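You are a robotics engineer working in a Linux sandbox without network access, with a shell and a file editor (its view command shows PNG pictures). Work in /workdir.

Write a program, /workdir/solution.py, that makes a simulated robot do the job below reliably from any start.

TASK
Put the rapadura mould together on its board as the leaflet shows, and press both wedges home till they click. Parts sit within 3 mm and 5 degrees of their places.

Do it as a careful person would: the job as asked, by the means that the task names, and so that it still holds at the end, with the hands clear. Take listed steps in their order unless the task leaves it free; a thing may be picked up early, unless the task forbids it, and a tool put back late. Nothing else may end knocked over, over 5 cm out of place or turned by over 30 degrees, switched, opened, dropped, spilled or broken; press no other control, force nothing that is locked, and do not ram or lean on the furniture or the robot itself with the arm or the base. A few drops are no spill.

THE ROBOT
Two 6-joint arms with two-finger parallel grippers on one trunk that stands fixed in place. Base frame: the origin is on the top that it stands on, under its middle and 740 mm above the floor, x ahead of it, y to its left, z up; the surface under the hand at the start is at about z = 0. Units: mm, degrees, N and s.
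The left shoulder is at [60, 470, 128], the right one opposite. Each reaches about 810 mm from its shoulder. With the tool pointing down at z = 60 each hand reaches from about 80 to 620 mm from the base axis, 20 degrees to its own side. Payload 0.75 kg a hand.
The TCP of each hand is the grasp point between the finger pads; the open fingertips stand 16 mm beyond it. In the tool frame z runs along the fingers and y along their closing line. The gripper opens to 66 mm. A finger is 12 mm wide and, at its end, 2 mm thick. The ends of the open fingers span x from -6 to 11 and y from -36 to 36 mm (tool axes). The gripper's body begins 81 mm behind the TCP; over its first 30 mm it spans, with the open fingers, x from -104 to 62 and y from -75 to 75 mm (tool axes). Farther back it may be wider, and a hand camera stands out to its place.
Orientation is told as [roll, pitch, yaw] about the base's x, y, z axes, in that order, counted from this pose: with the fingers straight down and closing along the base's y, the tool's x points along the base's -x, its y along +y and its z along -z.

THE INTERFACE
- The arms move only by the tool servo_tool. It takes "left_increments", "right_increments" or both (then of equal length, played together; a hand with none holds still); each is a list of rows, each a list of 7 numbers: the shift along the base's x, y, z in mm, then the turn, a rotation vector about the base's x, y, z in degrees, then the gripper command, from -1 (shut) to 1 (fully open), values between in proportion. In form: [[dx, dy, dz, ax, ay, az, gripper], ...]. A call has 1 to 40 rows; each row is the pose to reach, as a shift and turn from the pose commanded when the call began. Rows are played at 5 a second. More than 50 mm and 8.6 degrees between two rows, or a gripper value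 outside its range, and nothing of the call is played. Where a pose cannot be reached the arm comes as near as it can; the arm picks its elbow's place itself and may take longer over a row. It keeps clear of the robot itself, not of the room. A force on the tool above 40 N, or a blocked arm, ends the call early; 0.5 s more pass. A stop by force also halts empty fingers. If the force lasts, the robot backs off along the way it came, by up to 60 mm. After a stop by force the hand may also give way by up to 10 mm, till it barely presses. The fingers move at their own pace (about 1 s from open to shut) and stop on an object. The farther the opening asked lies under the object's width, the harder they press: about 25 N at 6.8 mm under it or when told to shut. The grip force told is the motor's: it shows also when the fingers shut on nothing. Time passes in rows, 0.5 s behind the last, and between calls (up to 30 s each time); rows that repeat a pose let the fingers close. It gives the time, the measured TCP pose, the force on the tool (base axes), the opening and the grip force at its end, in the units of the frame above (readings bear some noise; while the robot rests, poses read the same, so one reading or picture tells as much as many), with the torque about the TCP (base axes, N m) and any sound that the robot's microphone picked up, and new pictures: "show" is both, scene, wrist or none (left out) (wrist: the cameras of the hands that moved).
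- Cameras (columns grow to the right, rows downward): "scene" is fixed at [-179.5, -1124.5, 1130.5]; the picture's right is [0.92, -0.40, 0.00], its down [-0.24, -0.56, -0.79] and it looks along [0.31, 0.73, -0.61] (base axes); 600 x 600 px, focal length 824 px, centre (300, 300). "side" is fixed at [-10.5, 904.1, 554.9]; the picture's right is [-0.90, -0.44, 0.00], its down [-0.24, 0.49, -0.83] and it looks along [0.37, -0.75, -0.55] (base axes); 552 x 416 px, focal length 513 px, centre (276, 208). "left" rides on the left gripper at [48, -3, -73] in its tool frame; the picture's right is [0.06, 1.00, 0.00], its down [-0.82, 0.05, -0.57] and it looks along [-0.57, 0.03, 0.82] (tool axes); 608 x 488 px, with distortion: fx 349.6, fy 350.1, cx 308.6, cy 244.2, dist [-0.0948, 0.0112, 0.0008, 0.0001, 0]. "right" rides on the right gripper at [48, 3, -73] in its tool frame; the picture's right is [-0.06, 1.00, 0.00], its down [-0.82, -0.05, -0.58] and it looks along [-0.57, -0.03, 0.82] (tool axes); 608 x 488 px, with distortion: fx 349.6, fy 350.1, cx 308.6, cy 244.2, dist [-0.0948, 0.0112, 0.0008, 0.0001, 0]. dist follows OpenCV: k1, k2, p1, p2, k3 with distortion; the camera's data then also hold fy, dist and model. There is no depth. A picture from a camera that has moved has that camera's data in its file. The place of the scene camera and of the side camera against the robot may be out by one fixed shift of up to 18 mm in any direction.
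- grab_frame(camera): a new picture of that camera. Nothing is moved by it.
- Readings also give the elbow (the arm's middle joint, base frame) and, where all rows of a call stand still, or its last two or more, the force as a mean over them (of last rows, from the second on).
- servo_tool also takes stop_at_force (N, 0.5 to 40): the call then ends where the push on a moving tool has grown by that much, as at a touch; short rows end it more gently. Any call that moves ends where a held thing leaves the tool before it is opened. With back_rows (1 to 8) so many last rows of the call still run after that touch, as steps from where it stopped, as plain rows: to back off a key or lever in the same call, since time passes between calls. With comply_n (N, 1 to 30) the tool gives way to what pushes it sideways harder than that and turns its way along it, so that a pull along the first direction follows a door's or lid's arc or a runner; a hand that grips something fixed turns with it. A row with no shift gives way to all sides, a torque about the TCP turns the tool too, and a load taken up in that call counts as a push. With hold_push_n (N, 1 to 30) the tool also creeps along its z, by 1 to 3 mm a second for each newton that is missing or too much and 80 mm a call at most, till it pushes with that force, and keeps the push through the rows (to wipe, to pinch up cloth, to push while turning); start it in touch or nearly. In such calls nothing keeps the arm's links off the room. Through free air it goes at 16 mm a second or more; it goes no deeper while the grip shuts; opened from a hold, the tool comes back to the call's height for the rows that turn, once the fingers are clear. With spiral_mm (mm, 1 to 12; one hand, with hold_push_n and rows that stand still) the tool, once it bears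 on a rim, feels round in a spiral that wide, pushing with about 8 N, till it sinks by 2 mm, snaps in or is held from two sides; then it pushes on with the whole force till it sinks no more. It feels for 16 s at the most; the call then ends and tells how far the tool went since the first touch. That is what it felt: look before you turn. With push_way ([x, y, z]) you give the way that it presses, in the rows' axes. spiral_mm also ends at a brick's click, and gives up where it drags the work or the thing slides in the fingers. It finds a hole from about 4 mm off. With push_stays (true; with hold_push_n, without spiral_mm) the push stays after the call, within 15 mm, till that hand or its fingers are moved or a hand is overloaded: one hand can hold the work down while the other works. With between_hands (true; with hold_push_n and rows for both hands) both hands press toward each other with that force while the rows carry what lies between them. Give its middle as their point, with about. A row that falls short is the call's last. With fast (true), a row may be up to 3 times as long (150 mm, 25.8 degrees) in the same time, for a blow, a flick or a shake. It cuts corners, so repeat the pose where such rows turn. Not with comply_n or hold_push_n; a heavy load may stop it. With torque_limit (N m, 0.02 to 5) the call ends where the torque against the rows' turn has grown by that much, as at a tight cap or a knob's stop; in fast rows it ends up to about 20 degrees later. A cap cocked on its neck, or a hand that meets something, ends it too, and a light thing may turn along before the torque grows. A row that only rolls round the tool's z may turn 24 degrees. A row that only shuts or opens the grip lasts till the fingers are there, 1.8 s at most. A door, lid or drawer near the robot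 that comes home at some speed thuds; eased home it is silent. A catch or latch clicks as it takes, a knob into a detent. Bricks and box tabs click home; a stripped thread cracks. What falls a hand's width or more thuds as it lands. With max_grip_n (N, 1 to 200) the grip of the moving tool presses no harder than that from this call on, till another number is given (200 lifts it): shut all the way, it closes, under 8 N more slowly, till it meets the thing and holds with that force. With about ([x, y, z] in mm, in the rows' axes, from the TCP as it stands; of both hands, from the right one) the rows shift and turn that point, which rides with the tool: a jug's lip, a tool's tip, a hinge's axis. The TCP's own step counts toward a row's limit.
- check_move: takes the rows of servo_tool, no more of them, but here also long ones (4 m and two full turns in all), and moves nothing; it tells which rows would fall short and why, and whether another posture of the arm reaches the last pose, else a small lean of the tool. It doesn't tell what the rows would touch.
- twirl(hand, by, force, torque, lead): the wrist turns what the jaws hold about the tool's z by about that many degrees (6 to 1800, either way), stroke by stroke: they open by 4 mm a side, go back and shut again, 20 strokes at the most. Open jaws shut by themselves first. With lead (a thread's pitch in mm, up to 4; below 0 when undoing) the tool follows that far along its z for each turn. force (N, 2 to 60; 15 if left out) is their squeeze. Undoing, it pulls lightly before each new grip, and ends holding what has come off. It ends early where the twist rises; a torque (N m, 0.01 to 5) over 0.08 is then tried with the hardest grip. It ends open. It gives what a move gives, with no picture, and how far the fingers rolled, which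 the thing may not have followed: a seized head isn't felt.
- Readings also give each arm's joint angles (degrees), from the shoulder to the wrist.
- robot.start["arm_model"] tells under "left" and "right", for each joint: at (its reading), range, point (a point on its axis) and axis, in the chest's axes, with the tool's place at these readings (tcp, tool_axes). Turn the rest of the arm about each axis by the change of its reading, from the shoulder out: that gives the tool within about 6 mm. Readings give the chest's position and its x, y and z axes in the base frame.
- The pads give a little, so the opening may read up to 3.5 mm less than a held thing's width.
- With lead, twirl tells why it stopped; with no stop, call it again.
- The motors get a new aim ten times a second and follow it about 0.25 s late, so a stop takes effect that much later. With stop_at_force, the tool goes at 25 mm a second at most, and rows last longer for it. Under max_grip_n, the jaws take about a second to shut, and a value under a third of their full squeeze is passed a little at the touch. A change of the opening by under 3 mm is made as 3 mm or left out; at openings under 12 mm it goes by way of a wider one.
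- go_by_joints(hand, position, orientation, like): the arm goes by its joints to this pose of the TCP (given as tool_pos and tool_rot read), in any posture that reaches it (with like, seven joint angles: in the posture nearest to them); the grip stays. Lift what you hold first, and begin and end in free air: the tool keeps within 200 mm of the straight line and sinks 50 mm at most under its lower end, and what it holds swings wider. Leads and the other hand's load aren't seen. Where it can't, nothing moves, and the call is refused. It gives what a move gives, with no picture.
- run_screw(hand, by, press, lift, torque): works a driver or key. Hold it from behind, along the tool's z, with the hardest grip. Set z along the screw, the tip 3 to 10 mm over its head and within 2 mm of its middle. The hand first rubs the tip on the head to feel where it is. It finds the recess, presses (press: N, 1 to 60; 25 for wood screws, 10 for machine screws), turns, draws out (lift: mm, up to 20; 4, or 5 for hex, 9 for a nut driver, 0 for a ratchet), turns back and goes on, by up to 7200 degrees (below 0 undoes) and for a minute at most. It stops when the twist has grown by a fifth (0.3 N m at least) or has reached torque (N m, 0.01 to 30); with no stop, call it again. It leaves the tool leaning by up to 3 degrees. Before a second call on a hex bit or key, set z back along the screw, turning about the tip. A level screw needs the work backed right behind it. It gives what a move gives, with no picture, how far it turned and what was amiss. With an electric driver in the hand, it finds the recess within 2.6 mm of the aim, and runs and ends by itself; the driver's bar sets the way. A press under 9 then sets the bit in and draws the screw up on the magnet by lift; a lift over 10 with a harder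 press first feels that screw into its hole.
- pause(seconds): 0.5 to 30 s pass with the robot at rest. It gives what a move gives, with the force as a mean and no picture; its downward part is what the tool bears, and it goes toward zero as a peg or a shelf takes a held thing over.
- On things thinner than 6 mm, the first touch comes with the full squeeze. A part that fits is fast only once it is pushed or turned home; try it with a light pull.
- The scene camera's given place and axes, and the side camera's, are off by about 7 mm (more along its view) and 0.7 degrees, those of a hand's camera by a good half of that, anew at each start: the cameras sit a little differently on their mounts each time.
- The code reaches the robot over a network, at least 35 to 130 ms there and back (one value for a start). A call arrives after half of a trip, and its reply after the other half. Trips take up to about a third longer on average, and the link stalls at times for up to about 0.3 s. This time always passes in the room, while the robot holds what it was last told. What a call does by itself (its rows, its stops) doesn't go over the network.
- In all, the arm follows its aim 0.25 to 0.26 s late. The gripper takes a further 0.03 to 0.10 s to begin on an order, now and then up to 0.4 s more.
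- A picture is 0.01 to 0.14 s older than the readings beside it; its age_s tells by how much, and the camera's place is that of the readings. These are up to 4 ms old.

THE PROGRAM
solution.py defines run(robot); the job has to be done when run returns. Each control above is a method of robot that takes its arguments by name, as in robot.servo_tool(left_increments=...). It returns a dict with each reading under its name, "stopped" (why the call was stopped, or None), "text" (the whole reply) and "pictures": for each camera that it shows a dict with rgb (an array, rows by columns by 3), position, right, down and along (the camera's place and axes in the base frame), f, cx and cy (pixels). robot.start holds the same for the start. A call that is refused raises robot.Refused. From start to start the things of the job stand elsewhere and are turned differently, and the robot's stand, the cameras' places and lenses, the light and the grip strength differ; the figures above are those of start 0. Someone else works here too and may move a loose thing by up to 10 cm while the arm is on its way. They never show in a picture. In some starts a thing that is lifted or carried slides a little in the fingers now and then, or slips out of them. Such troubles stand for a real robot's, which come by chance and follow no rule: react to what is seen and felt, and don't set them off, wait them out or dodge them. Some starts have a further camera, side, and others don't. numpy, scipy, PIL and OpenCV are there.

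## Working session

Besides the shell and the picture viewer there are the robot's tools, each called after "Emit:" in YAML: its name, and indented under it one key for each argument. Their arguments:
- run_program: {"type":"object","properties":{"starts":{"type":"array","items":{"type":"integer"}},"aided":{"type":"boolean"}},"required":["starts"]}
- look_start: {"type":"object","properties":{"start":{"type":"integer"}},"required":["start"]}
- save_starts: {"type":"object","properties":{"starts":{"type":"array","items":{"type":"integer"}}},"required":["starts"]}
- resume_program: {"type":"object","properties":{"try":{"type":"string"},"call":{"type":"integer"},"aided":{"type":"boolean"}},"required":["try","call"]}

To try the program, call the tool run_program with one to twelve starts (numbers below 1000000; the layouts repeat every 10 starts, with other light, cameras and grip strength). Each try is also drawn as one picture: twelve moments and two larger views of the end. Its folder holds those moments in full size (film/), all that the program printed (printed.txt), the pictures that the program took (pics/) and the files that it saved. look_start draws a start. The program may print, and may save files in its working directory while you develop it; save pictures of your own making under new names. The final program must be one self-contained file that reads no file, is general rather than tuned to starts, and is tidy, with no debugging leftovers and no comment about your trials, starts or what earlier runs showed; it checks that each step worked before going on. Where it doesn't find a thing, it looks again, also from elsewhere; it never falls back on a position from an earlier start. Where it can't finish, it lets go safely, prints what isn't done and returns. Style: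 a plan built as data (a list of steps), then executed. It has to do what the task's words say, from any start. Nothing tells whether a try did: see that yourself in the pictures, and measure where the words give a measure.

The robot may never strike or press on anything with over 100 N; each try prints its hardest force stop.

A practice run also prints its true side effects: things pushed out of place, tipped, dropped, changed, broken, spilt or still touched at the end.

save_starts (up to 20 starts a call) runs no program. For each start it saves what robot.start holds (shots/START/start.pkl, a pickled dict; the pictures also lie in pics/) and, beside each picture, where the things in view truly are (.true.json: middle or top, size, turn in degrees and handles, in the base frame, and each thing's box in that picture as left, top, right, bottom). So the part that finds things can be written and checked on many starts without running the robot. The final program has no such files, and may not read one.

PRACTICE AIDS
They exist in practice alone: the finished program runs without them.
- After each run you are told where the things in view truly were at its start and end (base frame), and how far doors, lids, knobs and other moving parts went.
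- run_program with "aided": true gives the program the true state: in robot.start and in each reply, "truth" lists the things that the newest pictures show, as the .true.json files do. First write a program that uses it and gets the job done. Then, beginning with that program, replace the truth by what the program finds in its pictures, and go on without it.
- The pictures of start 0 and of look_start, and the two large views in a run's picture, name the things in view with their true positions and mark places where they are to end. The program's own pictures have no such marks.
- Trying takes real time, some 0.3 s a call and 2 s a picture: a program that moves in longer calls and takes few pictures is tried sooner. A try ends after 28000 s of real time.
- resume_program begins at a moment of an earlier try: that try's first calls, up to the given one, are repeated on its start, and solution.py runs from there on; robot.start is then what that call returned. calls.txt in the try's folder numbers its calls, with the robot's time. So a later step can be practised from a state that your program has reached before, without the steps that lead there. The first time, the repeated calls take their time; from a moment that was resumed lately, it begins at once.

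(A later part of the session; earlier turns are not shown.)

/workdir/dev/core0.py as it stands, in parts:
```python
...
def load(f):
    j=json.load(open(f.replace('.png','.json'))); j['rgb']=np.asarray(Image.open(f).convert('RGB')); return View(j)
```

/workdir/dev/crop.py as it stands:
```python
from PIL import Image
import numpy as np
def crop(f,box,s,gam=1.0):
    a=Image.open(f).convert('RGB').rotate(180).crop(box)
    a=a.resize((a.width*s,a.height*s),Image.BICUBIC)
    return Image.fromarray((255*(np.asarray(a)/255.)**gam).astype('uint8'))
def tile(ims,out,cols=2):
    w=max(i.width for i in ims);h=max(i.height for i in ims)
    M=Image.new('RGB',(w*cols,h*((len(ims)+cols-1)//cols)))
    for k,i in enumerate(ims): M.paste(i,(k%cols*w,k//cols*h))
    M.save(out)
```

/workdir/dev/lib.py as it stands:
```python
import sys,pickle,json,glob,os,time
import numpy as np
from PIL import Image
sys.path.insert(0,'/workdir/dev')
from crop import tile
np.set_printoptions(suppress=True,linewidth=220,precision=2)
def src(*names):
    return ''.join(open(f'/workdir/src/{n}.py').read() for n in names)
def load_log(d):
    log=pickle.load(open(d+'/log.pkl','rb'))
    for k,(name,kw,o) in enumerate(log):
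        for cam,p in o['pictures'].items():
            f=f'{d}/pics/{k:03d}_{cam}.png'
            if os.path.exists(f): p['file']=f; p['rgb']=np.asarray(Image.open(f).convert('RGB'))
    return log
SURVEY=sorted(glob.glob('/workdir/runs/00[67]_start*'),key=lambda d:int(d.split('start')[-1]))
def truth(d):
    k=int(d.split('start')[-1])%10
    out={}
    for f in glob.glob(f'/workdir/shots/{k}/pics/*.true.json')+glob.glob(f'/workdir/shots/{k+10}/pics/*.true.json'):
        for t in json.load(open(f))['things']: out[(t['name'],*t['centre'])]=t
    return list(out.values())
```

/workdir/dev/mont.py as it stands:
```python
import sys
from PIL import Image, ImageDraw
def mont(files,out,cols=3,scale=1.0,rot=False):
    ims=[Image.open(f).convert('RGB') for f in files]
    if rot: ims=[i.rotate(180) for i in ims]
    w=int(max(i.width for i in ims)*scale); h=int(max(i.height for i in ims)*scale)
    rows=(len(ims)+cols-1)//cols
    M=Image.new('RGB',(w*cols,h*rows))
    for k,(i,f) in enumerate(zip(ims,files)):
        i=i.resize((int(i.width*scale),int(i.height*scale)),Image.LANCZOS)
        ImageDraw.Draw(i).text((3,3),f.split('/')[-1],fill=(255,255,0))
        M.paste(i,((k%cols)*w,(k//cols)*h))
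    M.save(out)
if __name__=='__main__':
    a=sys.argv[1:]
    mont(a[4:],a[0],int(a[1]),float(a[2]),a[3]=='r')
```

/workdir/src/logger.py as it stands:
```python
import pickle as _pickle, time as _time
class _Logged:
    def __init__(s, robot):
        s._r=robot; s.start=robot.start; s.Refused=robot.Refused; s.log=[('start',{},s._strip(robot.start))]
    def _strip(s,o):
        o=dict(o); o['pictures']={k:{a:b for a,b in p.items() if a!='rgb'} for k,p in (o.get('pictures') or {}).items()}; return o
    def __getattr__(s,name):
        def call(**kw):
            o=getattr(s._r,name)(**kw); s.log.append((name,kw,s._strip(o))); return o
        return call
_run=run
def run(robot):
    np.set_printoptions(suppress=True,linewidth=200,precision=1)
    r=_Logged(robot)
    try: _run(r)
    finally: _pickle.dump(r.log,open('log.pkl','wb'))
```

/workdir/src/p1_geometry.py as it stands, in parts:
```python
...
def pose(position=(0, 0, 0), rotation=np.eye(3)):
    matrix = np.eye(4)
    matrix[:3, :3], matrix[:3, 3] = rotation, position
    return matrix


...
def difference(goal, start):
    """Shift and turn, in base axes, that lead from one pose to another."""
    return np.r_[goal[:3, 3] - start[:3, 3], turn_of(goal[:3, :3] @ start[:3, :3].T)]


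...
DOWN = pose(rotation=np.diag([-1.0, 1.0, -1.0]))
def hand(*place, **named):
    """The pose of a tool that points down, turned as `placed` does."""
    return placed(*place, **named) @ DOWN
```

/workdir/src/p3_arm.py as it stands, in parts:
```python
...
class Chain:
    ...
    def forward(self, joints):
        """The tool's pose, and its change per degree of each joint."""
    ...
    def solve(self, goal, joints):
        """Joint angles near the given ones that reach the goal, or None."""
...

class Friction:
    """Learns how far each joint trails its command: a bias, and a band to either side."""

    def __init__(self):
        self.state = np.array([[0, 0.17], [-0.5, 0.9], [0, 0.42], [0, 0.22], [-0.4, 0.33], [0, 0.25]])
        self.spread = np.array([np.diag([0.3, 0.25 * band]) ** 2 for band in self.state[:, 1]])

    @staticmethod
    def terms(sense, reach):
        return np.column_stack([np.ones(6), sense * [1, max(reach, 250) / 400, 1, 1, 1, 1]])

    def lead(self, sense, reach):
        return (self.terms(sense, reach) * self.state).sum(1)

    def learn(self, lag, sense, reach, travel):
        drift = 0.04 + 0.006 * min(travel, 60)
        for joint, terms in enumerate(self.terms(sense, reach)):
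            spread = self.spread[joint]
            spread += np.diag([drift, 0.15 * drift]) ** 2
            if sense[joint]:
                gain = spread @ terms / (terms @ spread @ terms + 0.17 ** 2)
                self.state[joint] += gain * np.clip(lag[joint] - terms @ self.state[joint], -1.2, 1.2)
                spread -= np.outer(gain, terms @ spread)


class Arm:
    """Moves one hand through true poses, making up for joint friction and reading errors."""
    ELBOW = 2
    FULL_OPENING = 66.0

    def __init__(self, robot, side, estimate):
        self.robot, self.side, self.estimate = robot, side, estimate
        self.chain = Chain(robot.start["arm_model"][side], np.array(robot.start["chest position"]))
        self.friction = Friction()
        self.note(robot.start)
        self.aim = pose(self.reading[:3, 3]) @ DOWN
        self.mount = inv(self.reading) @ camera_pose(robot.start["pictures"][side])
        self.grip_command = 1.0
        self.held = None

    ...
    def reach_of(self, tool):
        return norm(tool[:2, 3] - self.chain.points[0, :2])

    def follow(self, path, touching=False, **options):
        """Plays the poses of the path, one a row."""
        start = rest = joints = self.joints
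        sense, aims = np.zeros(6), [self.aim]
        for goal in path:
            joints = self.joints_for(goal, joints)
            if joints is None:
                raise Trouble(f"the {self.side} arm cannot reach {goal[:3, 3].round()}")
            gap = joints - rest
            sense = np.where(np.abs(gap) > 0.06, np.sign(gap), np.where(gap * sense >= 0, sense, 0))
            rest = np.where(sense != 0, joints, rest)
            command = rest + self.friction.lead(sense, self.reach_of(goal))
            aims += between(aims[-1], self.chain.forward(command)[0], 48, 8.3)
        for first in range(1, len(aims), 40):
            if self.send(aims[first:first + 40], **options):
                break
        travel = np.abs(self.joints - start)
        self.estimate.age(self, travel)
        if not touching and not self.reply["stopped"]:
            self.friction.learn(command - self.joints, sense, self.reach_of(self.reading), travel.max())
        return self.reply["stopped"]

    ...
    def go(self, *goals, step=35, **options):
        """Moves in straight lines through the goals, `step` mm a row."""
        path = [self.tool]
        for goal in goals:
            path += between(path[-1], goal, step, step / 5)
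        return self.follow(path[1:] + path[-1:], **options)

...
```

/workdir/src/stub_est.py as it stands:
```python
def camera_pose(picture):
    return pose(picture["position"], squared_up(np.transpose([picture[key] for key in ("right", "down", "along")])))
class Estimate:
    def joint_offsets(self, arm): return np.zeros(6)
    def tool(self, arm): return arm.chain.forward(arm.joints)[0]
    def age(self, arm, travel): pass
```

Emit:
run_program:
  starts: [1,7,5,9]

```text
start 1: the program ran to its end; ended at 178 s after 110 calls; force stops 0; side effects: none; picture: runs/008_start1/film.png
truly, at the start (base frame, mm): long slat middle [348.0, 397.0, 21.0], turned 1.0 degrees; long slat middle [351.0, 469.0, 21.0], turned 1.0 degrees; long slat middle [453.0, 532.0, 21.0], turned -6.0 degrees; cross slat middle [172.0, -160.0, 18.0], turned -122.0 degrees; cross slat middle [311.0, -138.0, 18.0], turned -108.0 degrees; cross slat middle [403.0, -197.0, 18.0], turned -91.0 degrees; cross slat middle [434.0, -160.0, 18.0], turned -90.0 degrees; wedge middle [502.0, -146.0, 37.0], turned -61.0 degrees; wedge middle [528.0, -194.0, 37.0], turned -61.0 degrees; wedge holder middle [512.0, -165.0, 11.0], turned -61.0 degrees; leaflet middle [665.0, 135.0, 133.0], turned -87.0 degrees
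truly, at the end (base frame, mm): long slat middle [348.0, 397.0, 21.0], turned 1.0 degrees; long slat middle [351.0, 469.0, 21.0], turned 1.0 degrees; long slat middle [453.0, 532.0, 21.0], turned -6.0 degrees; cross slat middle [172.0, -160.0, 18.0], turned -122.0 degrees; cross slat middle [311.0, -138.0, 18.0], turned -108.0 degrees; cross slat middle [403.0, -197.0, 18.0], turned -91.0 degrees; cross slat middle [434.0, -160.0, 18.0], turned -90.0 degrees; wedge middle [502.0, -146.0, 37.0], turned -61.0 degrees; wedge middle [528.0, -194.0, 37.0], turned -61.0 degrees; wedge holder middle [512.0, -165.0, 11.0], turned -61.0 degrees; rapadura block middle [708.0, -385.0, 51.0], turned -82.0 degrees; rapadura block middle [705.0, -420.0, 17.0], turned -93.0 degrees; rapadura block middle [710.0, -350.0, 17.0], turned -86.0 degrees

start 7: the program ran to its end; ended at 178 s after 110 calls; force stops 0; side effects: none; picture: runs/008_start7/film.png
truly, at the start (base frame, mm): long slat middle [331.0, 375.0, 21.0], turned 0.0 degrees; long slat middle [310.0, 434.0, 21.0], turned -3.0 degrees; long slat middle [357.0, 512.0, 21.0], turned 11.0 degrees; cross slat middle [170.0, -33.0, 18.0], turned -81.0 degrees; cross slat middle [258.0, -138.0, 18.0], turned -81.0 degrees; cross slat middle [333.0, -135.0, 18.0], turned -91.0 degrees; cross slat middle [400.0, -141.0, 18.0], turned -78.0 degrees; wedge middle [488.0, -53.0, 37.0], turned -109.0 degrees; wedge middle [471.0, -104.0, 37.0], turned -109.0 degrees; rapadura block middle [658.0, -385.0, 51.0], turned -82.0 degrees; rapadura block middle [655.0, -420.0, 17.0], turned -93.0 degrees; rapadura block middle [660.0, -350.0, 17.0], turned -86.0 degrees; leaflet middle [618.0, 242.0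, 133.0], turned -94.0 degrees; wedge holder middle [481.0, -73.0, 11.0], turned -109.0 degrees
truly, at the end (base frame, mm): long slat middle [331.0, 375.0, 21.0], turned 0.0 degrees; long slat middle [310.0, 434.0, 21.0], turned -3.0 degrees; long slat middle [357.0, 512.0, 21.0], turned 11.0 degrees; cross slat middle [170.0, -33.0, 18.0], turned -81.0 degrees; cross slat middle [258.0, -138.0, 18.0], turned -81.0 degrees; cross slat middle [333.0, -135.0, 18.0], turned -91.0 degrees; cross slat middle [400.0, -141.0, 18.0], turned -78.0 degrees; wedge middle [488.0, -53.0, 37.0], turned -109.0 degrees; wedge middle [471.0, -104.0, 37.0], turned -109.0 degrees; rapadura block middle [658.0, -385.0, 51.0], turned -82.0 degrees; leaflet middle [618.0, 242.0, 133.0], turned -94.0 degrees; wedge holder middle [481.0, -73.0, 11.0], turned -109.0 degrees; rapadura block middle [660.0, -350.0, 17.0], turned -86.0 degrees; rapadura block middle [655.0, -420.0, 17.0], turned -93.0 degrees

start 5: the program ran to its end; ended at 170 s after 110 calls; force stops 0; side effects: none; picture: runs/008_start5/film.png
truly, at the start (base frame, mm): long slat middle [322.0, 376.0, 21.0], turned -14.0 degrees; long slat middle [395.0, 465.0, 21.0], turned -1.0 degrees; long slat middle [393.0, 523.0, 21.0], turned -2.0 degrees; cross slat middle [113.0, -142.0, 18.0], turned -90.0 degrees; cross slat middle [191.0, -143.0, 18.0], turned -83.0 degrees; cross slat middle [242.0, -133.0, 18.0], turned -88.0 degrees; cross slat middle [294.0, -141.0, 18.0], turned -80.0 degrees; wedge middle [463.0, -91.0, 37.0], turned -92.0 degrees; wedge middle [461.0, -145.0, 37.0], turned -92.0 degrees; wedge holder middle [462.0, -113.0, 11.0], turned -92.0 degrees; leaflet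 middle [657.0, 151.0, 133.0], turned -92.0 degrees
truly, at the end (base frame, mm): long slat middle [322.0, 376.0, 21.0], turned -14.0 degrees; long slat middle [395.0, 465.0, 21.0], turned -1.0 degrees; long slat middle [393.0, 523.0, 21.0], turned -2.0 degrees; cross slat middle [113.0, -142.0, 18.0], turned -90.0 degrees; cross slat middle [191.0, -143.0, 18.0], turned -83.0 degrees; cross slat middle [242.0, -133.0, 18.0], turned -88.0 degrees; cross slat middle [294.0, -141.0, 18.0], turned -80.0 degrees; wedge middle [463.0, -91.0, 37.0], turned -92.0 degrees; wedge middle [461.0, -145.0, 37.0], turned -92.0 degrees; wedge holder middle [462.0, -113.0, 11.0], turned -92.0 degrees; rapadura block middle [658.0, -385.0, 51.0], turned -82.0 degrees; rapadura block middle [655.0, -420.0, 17.0], turned -93.0 degrees; rapadura block middle [660.0, -350.0, 17.0], turned -86.0 degrees

start 9: the program ran to its end; ended at 178 s after 110 calls; force stops 0; side effects: none; picture: runs/008_start9/film.png
truly, at the start (base frame, mm): long slat middle [345.0, 361.0, 21.0], turned -4.0 degrees; long slat middle [309.0, 433.0, 21.0], turned -11.0 degrees; long slat middle [400.0, 531.0, 21.0], turned -3.0 degrees; cross slat middle [127.0, -67.0, 18.0], turned -72.0 degrees; cross slat middle [253.0, -155.0, 18.0], turned -88.0 degrees; cross slat middle [212.0, -152.0, 18.0], turned -88.0 degrees; cross slat middle [468.0, -107.0, 18.0], turned -110.0 degrees; wedge middle [550.0, -64.0, 37.0], turned -83.0 degrees; wedge middle [557.0, -117.0, 37.0], turned -83.0 degrees; rapadura block middle [658.0, -385.0, 51.0], turned -82.0 degrees; rapadura block middle [655.0, -420.0, 17.0], turned -93.0 degrees; rapadura block middle [660.0, -350.0, 17.0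], turned -86.0 degrees; leaflet middle [626.0, 218.0, 133.0], turned -85.0 degrees
truly, at the end (base frame, mm): long slat middle [345.0, 361.0, 21.0], turned -4.0 degrees; long slat middle [309.0, 433.0, 21.0], turned -11.0 degrees; long slat middle [400.0, 531.0, 21.0], turned -3.0 degrees; cross slat middle [127.0, -67.0, 18.0], turned -72.0 degrees; cross slat middle [253.0, -155.0, 18.0], turned -88.0 degrees; cross slat middle [212.0, -152.0, 18.0], turned -88.0 degrees; cross slat middle [468.0, -107.0, 18.0], turned -110.0 degrees; wedge middle [550.0, -64.0, 37.0], turned -83.0 degrees; wedge middle [557.0, -117.0, 37.0], turned -83.0 degrees; rapadura block middle [658.0, -385.0, 51.0], turned -82.0 degrees; rapadura block middle [660.0, -350.0, 17.0], turned -86.0 degrees; rapadura block middle [655.0, -420.0, 17.0], turned -93.0 degrees; leaflet middle [626.0, 218.0, 133.0], turned -85.0 degrees; wedge holder middle [553.0, -85.0, 11.0], turned -83.0 degrees
```

```bash
cd /workdir; cat > dev/an7.py <<'E'
from lib import *
exec(src('p1_geometry','stub_est','p3_arm'))
D=[pickle.load(open(f'runs/008_start{k}/fric.pkl','rb')) for k in (1,7,5,9)]
class Rb: start=pickle.load(open('shots/0/start.pkl','rb'))
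A={s:Arm(Rb,s,Estimate()) for s in ('left','right')}
Q=np.array([[r[1] for r in d] for d in D]).reshape(4,-1,3,6); L=np.array([[r[2] for r in d] for d in D]).reshape(4,-1,3,6); side=[r[0] for r in D[0]][::3]
u=np.array([1,-1,1,1,1,1])
W=(L[:,:,0]-L[:,:,2])/2*u; B=(L[:,:,0]+L[:,:,2])/2
for k in range(len(side)): print(side[k][0],Q[0,k,0].round().astype(int),'band',W[:,k].mean(0),'bias',B[:,k].mean(0),'2nd',((L[:,k,1]-L[:,k,0])*u).mean(0))
for s in ('left','right'):
    m=np.array(side)==s; print(s,W[:,m].mean(1))
print('noise',(L[:,:,1]-L[:,:,0]).std((0,1)))
# gravity features
def feats(q):
    a=np.radians(q[1]+9.2); b=np.radians(q[1]+q[2]-90+12.3*0); c=np.radians(q[1]+q[2]-90+q[4])
    return np.sin(a),np.cos(b),np.cos(c),np.sin(c)
X=[];y=[]
for i in range(4):
  for k,s in enumerate(side):
    q=Q[i,k,0]; T,J=A[s].chain.forward(q); JI=np.linalg.inv(J)[:,:3]; f=feats(q)
    for j in range(6):
        x=np.zeros((6,5)); x[j,0]=1 if j in (0,3,5) else 0
        if j==1: x[j,1:]=f
        if j==2: x[j,2:]=f[1:]
        if j==4: x[j,3:]=f[2:]
        dd=np.zeros((8,3)); dd[i*2+(s=='left')]=JI[j]; X.append(np.r_[x.ravel(),dd.ravel()]); y.append(B[i,k,j])
X=np.array(X);y=np.array(y); w=np.linalg.solve(X.T@X+1e-3*np.eye(54),X.T@y); print(w[:30].reshape(6,5)); print(w[30:].reshape(4,6)); print((y-X@w).reshape(-1,6).std(0))
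E
python3 dev/an7.py
```

```text
r [24 -3 99  4 94 24] band [0.22 0.9  0.48 0.17 0.26 0.26] bias [ 0.23 -0.3   0.59 -0.11 -1.07  0.1 ] 2nd [-0.09 -0.26 -0.18  0.03  0.03 -0.16]
l [ 39  12  96   0  75 -52] band [0.15 0.97 0.38 0.1  0.26 0.18] bias [ 0.24 -0.79  0.18 -0.31 -0.84  0.46] 2nd [ 0.   -0.14 -0.19 -0.02  0.19 -0.11]
l [ 52  10  97   0  74 -38] band [0.08 1.03 0.42 0.15 0.28 0.03] bias [ 0.16 -0.6  -0.12 -0.41 -0.58  0.37] 2nd [ 0.   -0.14 -0.05  0.05 -0.04  0.04]
l [ 40  32  66   0  85 -50] band [0.12 1.08 0.28 0.21 0.26 0.14] bias [ 0.25 -1.11  0.01 -0.36 -0.66  0.32] 2nd [-0.01  0.06  0.03 -0.11  0.02 -0.08]
l [54 38 56 -1 88 54] band [0.08 1.19 0.36 0.18 0.37 0.14] bias [-0.1  -1.02 -0.29  0.23 -0.16 -0.04] 2nd [ 0.07  0.03  0.12 -0.08 -0.25  0.08]
l [ 34   7 101   0  73  34] band [0.16 0.98 0.44 0.1  0.18 0.24] bias [ 0.   -0.42 -0.21  0.09 -0.32  0.09] 2nd [-0.08 -0.21 -0.12  0.09  0.06 -0.19]
l [ 51   8  71   0 102  51] band [0.16 0.86 0.26 0.14 0.29 0.18] bias [-0.04 -0.81  0.28  0.15 -0.51  0.06] 2nd [-0.06  0.03  0.23  0.02 -0.23 -0.04]
l [ 72  26  77   0  79 -18] band [0.11 1.08 0.32 0.12 0.29 0.29] bias [ 0.14 -0.73 -0.38 -0.3  -0.31  0.28] 2nd [ 0.02  0.02  0.24 -0.   -0.3  -0.19]
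l [ 22  -7 122   0  66  22] band [0.14 0.73 0.3  0.2  0.28 0.07] bias [ 0.18  0.05 -0.19 -0.04 -0.56  0.36] 2nd [ 0.02  0.13  0.17 -0.07  0.02 -0.09]
l [-9 12 99  0 71 -9] band [0.17 1.04 0.43 0.07 0.27 0.13] bias [ 0.27 -0.55 -0.13 -0.26 -0.54  0.42] 2nd [-0.05 -0.19 -0.04  0.16 -0.12  0.  ]
l [-12 -14 128   0  67 -12] band [0.16 0.83 0.51 0.1  0.23 0.15] bias [ 0.44  0.1  -0.05 -0.32 -0.73  0.67] 2nd [-0.05 -0.19  0.02  0.06 -0.2  -0.21]
l [  3  -1  81   1 121   4] band [0.16 0.8  0.36 0.2  0.3  0.16] bias [ 0.24 -0.74  0.52 -0.1  -0.58  0.18] 2nd [-0.1   0.03  0.14 -0.03 -0.11 -0.02]
l [ 16 -19 111   0  89  16] band [-0.06  0.76  0.44  0.21  0.27 -0.05] bias [ 0.14 -0.13  0.24 -0.09 -0.67  0.3 ] 2nd [ 0.19 -0.26 -0.12  0.05  0.13  0.17]
r [ 63  -3 116   0  68 -27] band [0.17 0.88 0.44 0.13 0.28 0.2 ] bias [ 0.28  0.04  0.42 -0.43 -1.46  0.47] 2nd [-0.13 -0.15 -0.13  0.08  0.08 -0.21]
r [ 76   6 105   1  71 -15] band [-0.22  0.19 -0.22 -0.22 -0.27 -0.23] bias [ 5.54  4.7  -6.13 -0.37  0.66  5.84] 2nd [0.81 1.22 1.13 0.9  0.96 0.82]
r [ 46  12  98   1  72 -44] band [0.16 1.04 0.44 0.14 0.32 0.12] bias [ 6.69 -0.02 -0.44 -0.5  -0.13  7.23] 2nd [ 0.21 -0.38 -0.37  0.25 -0.01  0.14]
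r [ 33  25  75   1  82 -58] band [0.13 1.12 0.35 0.21 0.35 0.21] bias [ 5.62 -2.57  2.98 -0.67 -1.27  6.14] 2nd [ 0.18 -0.2  -0.16  0.12 -0.35 -0.05]
r [ 37  40  49   0  93 -54] band [0.15 1.05 0.06 0.15 0.36 0.17] bias [ 5.03 -2.94  3.43 -0.54 -1.5   5.34] 2nd [ 0.07 -0.16 -0.16  0.16 -0.08 -0.01]
r [ 61  39  52 -22  79  62] band [0.14 1.2  0.29 0.17 0.28 0.08] bias [ 4.28  1.59 -5.03  0.28  3.05  3.57] 2nd [ 0.08 -0.48 -0.58  0.05  0.27  0.2 ]
r [ 40  33  65 -18  65  44] band [0.11 1.23 0.29 0.25 0.43 0.03] bias [ 4.76 -2.29  2.19 -0.88  0.06  5.46] 2nd [ 0.11 -0.49 -0.77  0.25  0.29 -0.11]
r [ 54   7  71   8 108  56] band [0.09 0.86 0.24 0.16 0.35 0.17] bias [ 5.96  0.02 -0.13  1.69 -1.88  6.54] 2nd [ 0.29 -0.28 -0.12  0.24 -0.16  0.21]
r [ 22 -12 103   0  89  21] band [0.18 0.75 0.35 0.14 0.35 0.21] bias [ 7.79 -3.44  3.65  0.75 -0.52  8.08] 2nd [ 0.39 -0.2  -0.19  0.2  -0.1   0.42]
left [[0.14 1.01 0.44 0.12 0.23 0.17]
 [0.08 0.88 0.35 0.17 0.21 0.12]
 [0.15 0.91 0.42 0.17 0.31 0.14]
 [0.11 0.98 0.29 0.13 0.34 0.14]]
right [[0.11 0.88 0.35 0.15 0.34 0.13]
 [0.14 0.81 0.2  0.1  0.23 0.15]
 [0.11 1.03 0.29 0.15 0.22 0.12]
 [0.1  0.97 0.24 0.13 0.29 0.08]]
noise [0.25 0.39 0.42 0.27 0.35 0.3 ]
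[[ 0.21  0.    0.    0.    0.  ]
 [ 0.   -1.14  3.16 -2.3  -3.84]
 [ 0.    0.   -3.68  2.38  2.32]
 [-0.12  0.    0.    0.    0.  ]
 [ 0.    0.    0.    0.13  1.38]
 [ 0.39  0.    0.    0.    0.  ]]
[[-21.73  25.76 -16.5    0.48   0.41 -10.95]
 [-22.75  19.88  -6.18   1.05  -0.06  -9.27]
 [-20.68  28.78 -17.97   0.37  -0.28  -9.93]
 [-22.1   19.34  -6.29   0.19  -1.05 -10.04]]
[1.8  0.82 1.   0.62 0.55 1.87]
```

```bash
cd /workdir; python3 - <<'E'
import pickle
log=pickle.load(open('runs/008_start1/log.pkl','rb'))
for k in range(70,78):
    o=log[k][2]; print(k,o['stopped'],o['right_tool_pos'],[l for l in o['text'].split('\n') if not l.startswith(('left','right','chest','t:'))])
E
sed -i 's/^for s in (.left.,.right.):$/for s in ("left",):/; s/  for k,s in enumerate(side):/  for k,s in enumerate(side[:14]):/' dev/an7.py; python3 dev/an7.py | tail -12
```

```text
70 None [195.1, -196.0, 117.4] []
71 None [143.4, -117.0, 109.9] []
72 None [159.5, -108.9, 113.2] []
73 None [146.4, -116.8, 113.2] []
74 None [136.0, -124.6, 118.3] []
75 None [149.7, -115.8, 118.3] []
76 None [330.0, -177.2, 104.6] []
77 None [349.8, -181.0, 108.3] []
noise [0.25 0.39 0.42 0.27 0.35 0.3 ]
[[ 0.1   0.    0.    0.    0.  ]
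 [ 0.   -1.28 -1.48 -0.14  0.96]
 [ 0.    0.    1.13  0.   -1.35]
 [-0.17  0.    0.    0.    0.  ]
 [ 0.    0.    0.   -0.28 -0.05]
 [ 0.22  0.    0.    0.    0.  ]]
[[ 0.06  1.09 -9.88  0.47 -0.2  -3.98]
 [ 0.2   0.2  -2.47  1.07 -0.69 -2.27]
 [ 0.38  2.16 -9.72  0.35 -0.89 -2.94]
 [-0.51 -0.46 -2.88  0.22 -1.68 -3.06]]
[0.13 0.14 0.21 0.25 0.21 0.21]
```

```bash
cd /workdir; python3 - <<'E'
import re
s=open('src/p3_arm.py').read()
old=s[s.index('class Friction:'):s.index('class Arm:')]
new='''class Friction:
    """Learns how far each joint trails its command: a sag, and a band to either side of it."""

    def __init__(self):
        self.state = np.array([[0, 0.13], [0, 0.98], [-0.28, 0.37], [0, 0.15], [-0.15, 0.28], [0, 0.14]])
        self.spread = np.array([np.diag([0.25, 0.15 * band]) ** 2 for band in self.state[:, 1]])

    @staticmethod
    def terms(sense, reach):
        return np.column_stack([np.ones(6), sense * [1, 0.36 + 0.0016 * reach, 1, 1, 1, 1]])

    def lead(self, sense, reach):
        """How far the command has to lie ahead for joints that move in the given senses."""
        shoulder_sag = np.array([0, 0.96 - 0.0045 * reach, 0, 0, 0, 0])
        return shoulder_sag + (self.terms(sense, reach) * self.state).sum(1)

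    def learn(self, lag, sense, reach, travel):
        surprise = np.clip(lag - self.lead(sense, reach), -1, 1)
        drift = 0.03 + 0.005 * min(travel, 50)
        for joint, terms in enumerate(self.terms(sense, reach)):
            spread = self.spread[joint]
            spread += np.diag([drift, 0.1 * drift]) ** 2
            if sense[joint]:
                gain = spread @ terms / (terms @ spread @ terms + 0.18 ** 2)
                self.state[joint] += gain * surprise[joint]
                spread -= np.outer(gain, terms @ spread)


'''
s=s.replace(old,new)
s=s.replace('''        self.aim = pose(self.reading[:3, 3]) @ DOWN
''','''        self.aim = self.resting_aim()
''')
s=s.replace('''    def follow(self''','''    def resting_aim(self):
        sag = self.friction.lead(np.zeros(6), self.reach_of(self.reading))
        return self.chain.forward(self.joints + sag)[0]

    def follow(self''')
open('src/p3_arm.py','w').write(s)
E
cat > src/x_check.py <<'E'
def run(robot):
    est=Estimate(); L=Arm(robot,'left',est); R=Arm(robot,'right',est); out=[]
    print(difference(L.aim,hand(*L.reading[:3,3])),difference(R.aim,hand(*R.reading[:3,3])))
    R.go(hand(250,-250,150,0)); L.go(hand(300,400,200))
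    def chk(A,*p):
        o=robot.check_move(**{A.side+'_increments':[[*difference(hand(*p),A.aim).tolist(),0.]]}); return o
    o=chk(R,120,-80,110,90); print({k:v for k,v in o.items()})
    o=chk(R,300,-200,110,90); print({k:v for k,v in o.items()})
    o=chk(R,700,-200,110,90); print(o['text'])
E
cat src/p1_geometry.py src/stub_est.py src/p3_arm.py src/x_check.py src/logger.py > solution.py
```

```text
(no output)
```

Emit:
run_program:
  starts: [4]

```text
start 4: the program ran to its end; ended at 4 s after 5 calls; force stops 0; side effects: none; picture: runs/009_start4/film.png
truly, at the start (base frame, mm): long slat middle [328.0, 357.0, 21.0], turned 5.0 degrees; long slat middle [376.0, 453.0, 21.0], turned 2.0 degrees; long slat middle [341.0, 544.0, 21.0], turned 11.0 degrees; cross slat middle [99.0, -71.0, 18.0], turned -92.0 degrees; cross slat middle [168.0, -96.0, 18.0], turned -71.0 degrees; cross slat middle [273.0, -154.0, 18.0], turned -85.0 degrees; cross slat middle [392.0, -194.0, 18.0], turned -72.0 degrees; wedge middle [471.0, -8.0, 37.0], turned -108.0 degrees; wedge middle [454.0, -59.0, 37.0], turned -108.0 degrees; wedge holder middle [465.0, -28.0, 11.0], turned -108.0 degrees; leaflet middle [638.0, 197.0, 133.0], turned -93.0 degrees
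truly, at the end (base frame, mm): long slat middle [328.0, 357.0, 21.0], turned 5.0 degrees; long slat middle [376.0, 453.0, 21.0], turned 2.0 degrees; long slat middle [341.0, 544.0, 21.0], turned 11.0 degrees; cross slat middle [99.0, -71.0, 18.0], turned -92.0 degrees; cross slat middle [168.0, -96.0, 18.0], turned -71.0 degrees; cross slat middle [273.0, -154.0, 18.0], turned -85.0 degrees; cross slat middle [392.0, -194.0, 18.0], turned -72.0 degrees; wedge middle [471.0, -8.0, 37.0], turned -108.0 degrees; wedge middle [454.0, -59.0, 37.0], turned -108.0 degrees; wedge holder middle [465.0, -28.0, 11.0], turned -108.0 degrees; leaflet middle [638.0, 197.0, 133.0], turned -93.0 degrees; rapadura block middle [658.0, -385.0, 51.0], turned -82.0 degrees; rapadura block middle [660.0, -350.0, 17.0], turned -86.0 degrees
[ 0.2 -0.1  2.8 -0.  -0.3 -0. ] [-0.8 -1.7 13.9  0.9 -0.5  0.1]
{'stopped': None, 'text': "right hand would fall short: row 1 (row 1: the arm would meet the robot's body; short by 42.0 mm and 17.0 degrees; no clear posture reaches the last pose from here; it does with the tool turned by [0.0, 15.0, 0.0] degrees about the base axes)", 'right hand would fall short': "row 1 (row 1: the arm would meet the robot's body; short by 42.0 mm and 17.0 degrees; no clear posture reaches the last pose from here; it does with the tool turned by [0.0, 15.0, 0.0] degrees about the base axes)", 'pictures': {}}
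{'stopped': None, 'text': 'every row is in reach', 'every row is in reach': '', 'pictures': {}}
right hand would fall short: row 1 (row 1: the arm is stretched; short by 125.0 mm and 24.0 degrees; no clear posture reaches the last pose from here)
```

```bash
cd /workdir; cat > src/x_check.py <<'E'
def run(robot):
    est=Estimate(); L=Arm(robot,'left',est); R=Arm(robot,'right',est); out=[]
    R.go(hand(250,-250,150,0)); L.go(hand(300,400,200))
    def chk(A,*p):
        t=robot.check_move(**{A.side+'_increments':[[*difference(hand(*p),A.aim).tolist(),0.]]})['text']
        return '.' if 'every' in t else 'B' if 'body' in t else 'S' if 'stretch' in t else '?'
    xs=range(80,221,20)
    for y in (-240,-200,-160,-120,-80,-40,0,40):
        print('R',str(y).rjust(4),'  '.join(''.join(chk(R,x,y,z,*o) for x in xs) for z,o in ((25,(90,)),(110,(90,)),(25,(-90,)),(110,(-90,)),(25,(90,0,-12)),(25,(90,-25)))))
    R.go(hand(300,-330,220,0)); L.go(hand(250,200,150))
    for y in (-80,-40,0,40,80,120,160):
        print('L',str(y).rjust(4),'  '.join(''.join(chk(L,x,y,z,*o) for x in xs) for z,o in ((25,(90,)),(25,(-90,)),(110,(-90,)),(25,(0,)),(110,(0,)))))
E
cat src/p1_geometry.py src/stub_est.py src/p3_arm.py src/x_check.py src/logger.py > solution.py
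```

```text
(no output)
```

Emit:
run_program:
  starts: [4]

```text
start 4: the program ran to its end; ended at 37 s after 668 calls; force stops 0; side effects: none; picture: runs/010_start4/film.png
truly, at the start (base frame, mm): long slat middle [328.0, 357.0, 21.0], turned 5.0 degrees; long slat middle [376.0, 453.0, 21.0], turned 2.0 degrees; long slat middle [341.0, 544.0, 21.0], turned 11.0 degrees; cross slat middle [99.0, -71.0, 18.0], turned -92.0 degrees; cross slat middle [168.0, -96.0, 18.0], turned -71.0 degrees; cross slat middle [273.0, -154.0, 18.0], turned -85.0 degrees; cross slat middle [392.0, -194.0, 18.0], turned -72.0 degrees; wedge middle [471.0, -8.0, 37.0], turned -108.0 degrees; wedge middle [454.0, -59.0, 37.0], turned -108.0 degrees; wedge holder middle [465.0, -28.0, 11.0], turned -108.0 degrees; leaflet middle [638.0, 197.0, 133.0], turned -93.0 degrees
truly, at the end (base frame, mm): long slat middle [328.0, 357.0, 21.0], turned 5.0 degrees; long slat middle [376.0, 453.0, 21.0], turned 2.0 degrees; long slat middle [341.0, 544.0, 21.0], turned 11.0 degrees; cross slat middle [99.0, -71.0, 18.0], turned -92.0 degrees; cross slat middle [168.0, -96.0, 18.0], turned -71.0 degrees; cross slat middle [273.0, -154.0, 18.0], turned -85.0 degrees; cross slat middle [392.0, -194.0, 18.0], turned -72.0 degrees; wedge middle [471.0, -8.0, 37.0], turned -108.0 degrees; wedge middle [454.0, -59.0, 37.0], turned -108.0 degrees; wedge holder middle [465.0, -28.0, 11.0], turned -108.0 degrees; leaflet middle [638.0, 197.0, 133.0], turned -93.0 degrees; rapadura block middle [658.0, -385.0, 51.0], turned -82.0 degrees; rapadura block middle [660.0, -350.0, 17.0], turned -86.0 degrees; rapadura block middle [655.0, -420.0, 17.0], turned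 -93.0 degrees
R -240 BB......  BB......  BB......  BB......  BBBB....  B.......
R -200 BBB.....  BBB.....  BBB.....  BB......  BBBBB...  BB......
R -160 BBB.....  BBB.....  BBB.....  BBB.....  BBBBB...  BB......
R -120 BBBB....  BBBB....  BBB.....  BBB.....  BBBBBB..  BBB.....
R  -80 BBBB....  BBBB....  BBBB....  BBBB....  BBBBBB..  BBB.....
R  -40 BBBBB...  BBBBB...  BBBB....  BBBB....  BBBBBBB.  BBBB....
R    0 BBBBB...  BBBBB...  BBBBB...  BBBBB...  BBBBBBB.  BBBB....
R   40 BBBBB...  BBBBB...  BBBBB...  BBBBB...  BBBBBBBB  BBBBB...
L  -80 BBBBBB..  BBBBBB..  BBBBBB..  BBBBBB..  BBBBBB..
L  -40 BBBBB...  BBBBB...  BBBBB...  BBBBB...  BBBBB...
L    0 BBBBB...  BBBBB...  BBBBB...  BBBBB...  BBBBB...
L   40 BBBB....  BBBB....  BBBB....  BBBB....  BBBB....
L   80 BBBB....  BBBB....  BBBB....  BBBB....  BBBB....
L  120 BBBB....  BBBB....  BBB.....  BBBB....  BBB.....
L  160 BBB.....  BBB.....  BBB.....  BBB.....  BBB.....
```

```bash
cd /workdir; python3 dev/mont.py v/m.png 4 0.75 r $(ls runs/007_start6/pics/0{0[2-9],1[0-4]}_*.png | grep -v 004_)
```

```text
(no output)
```

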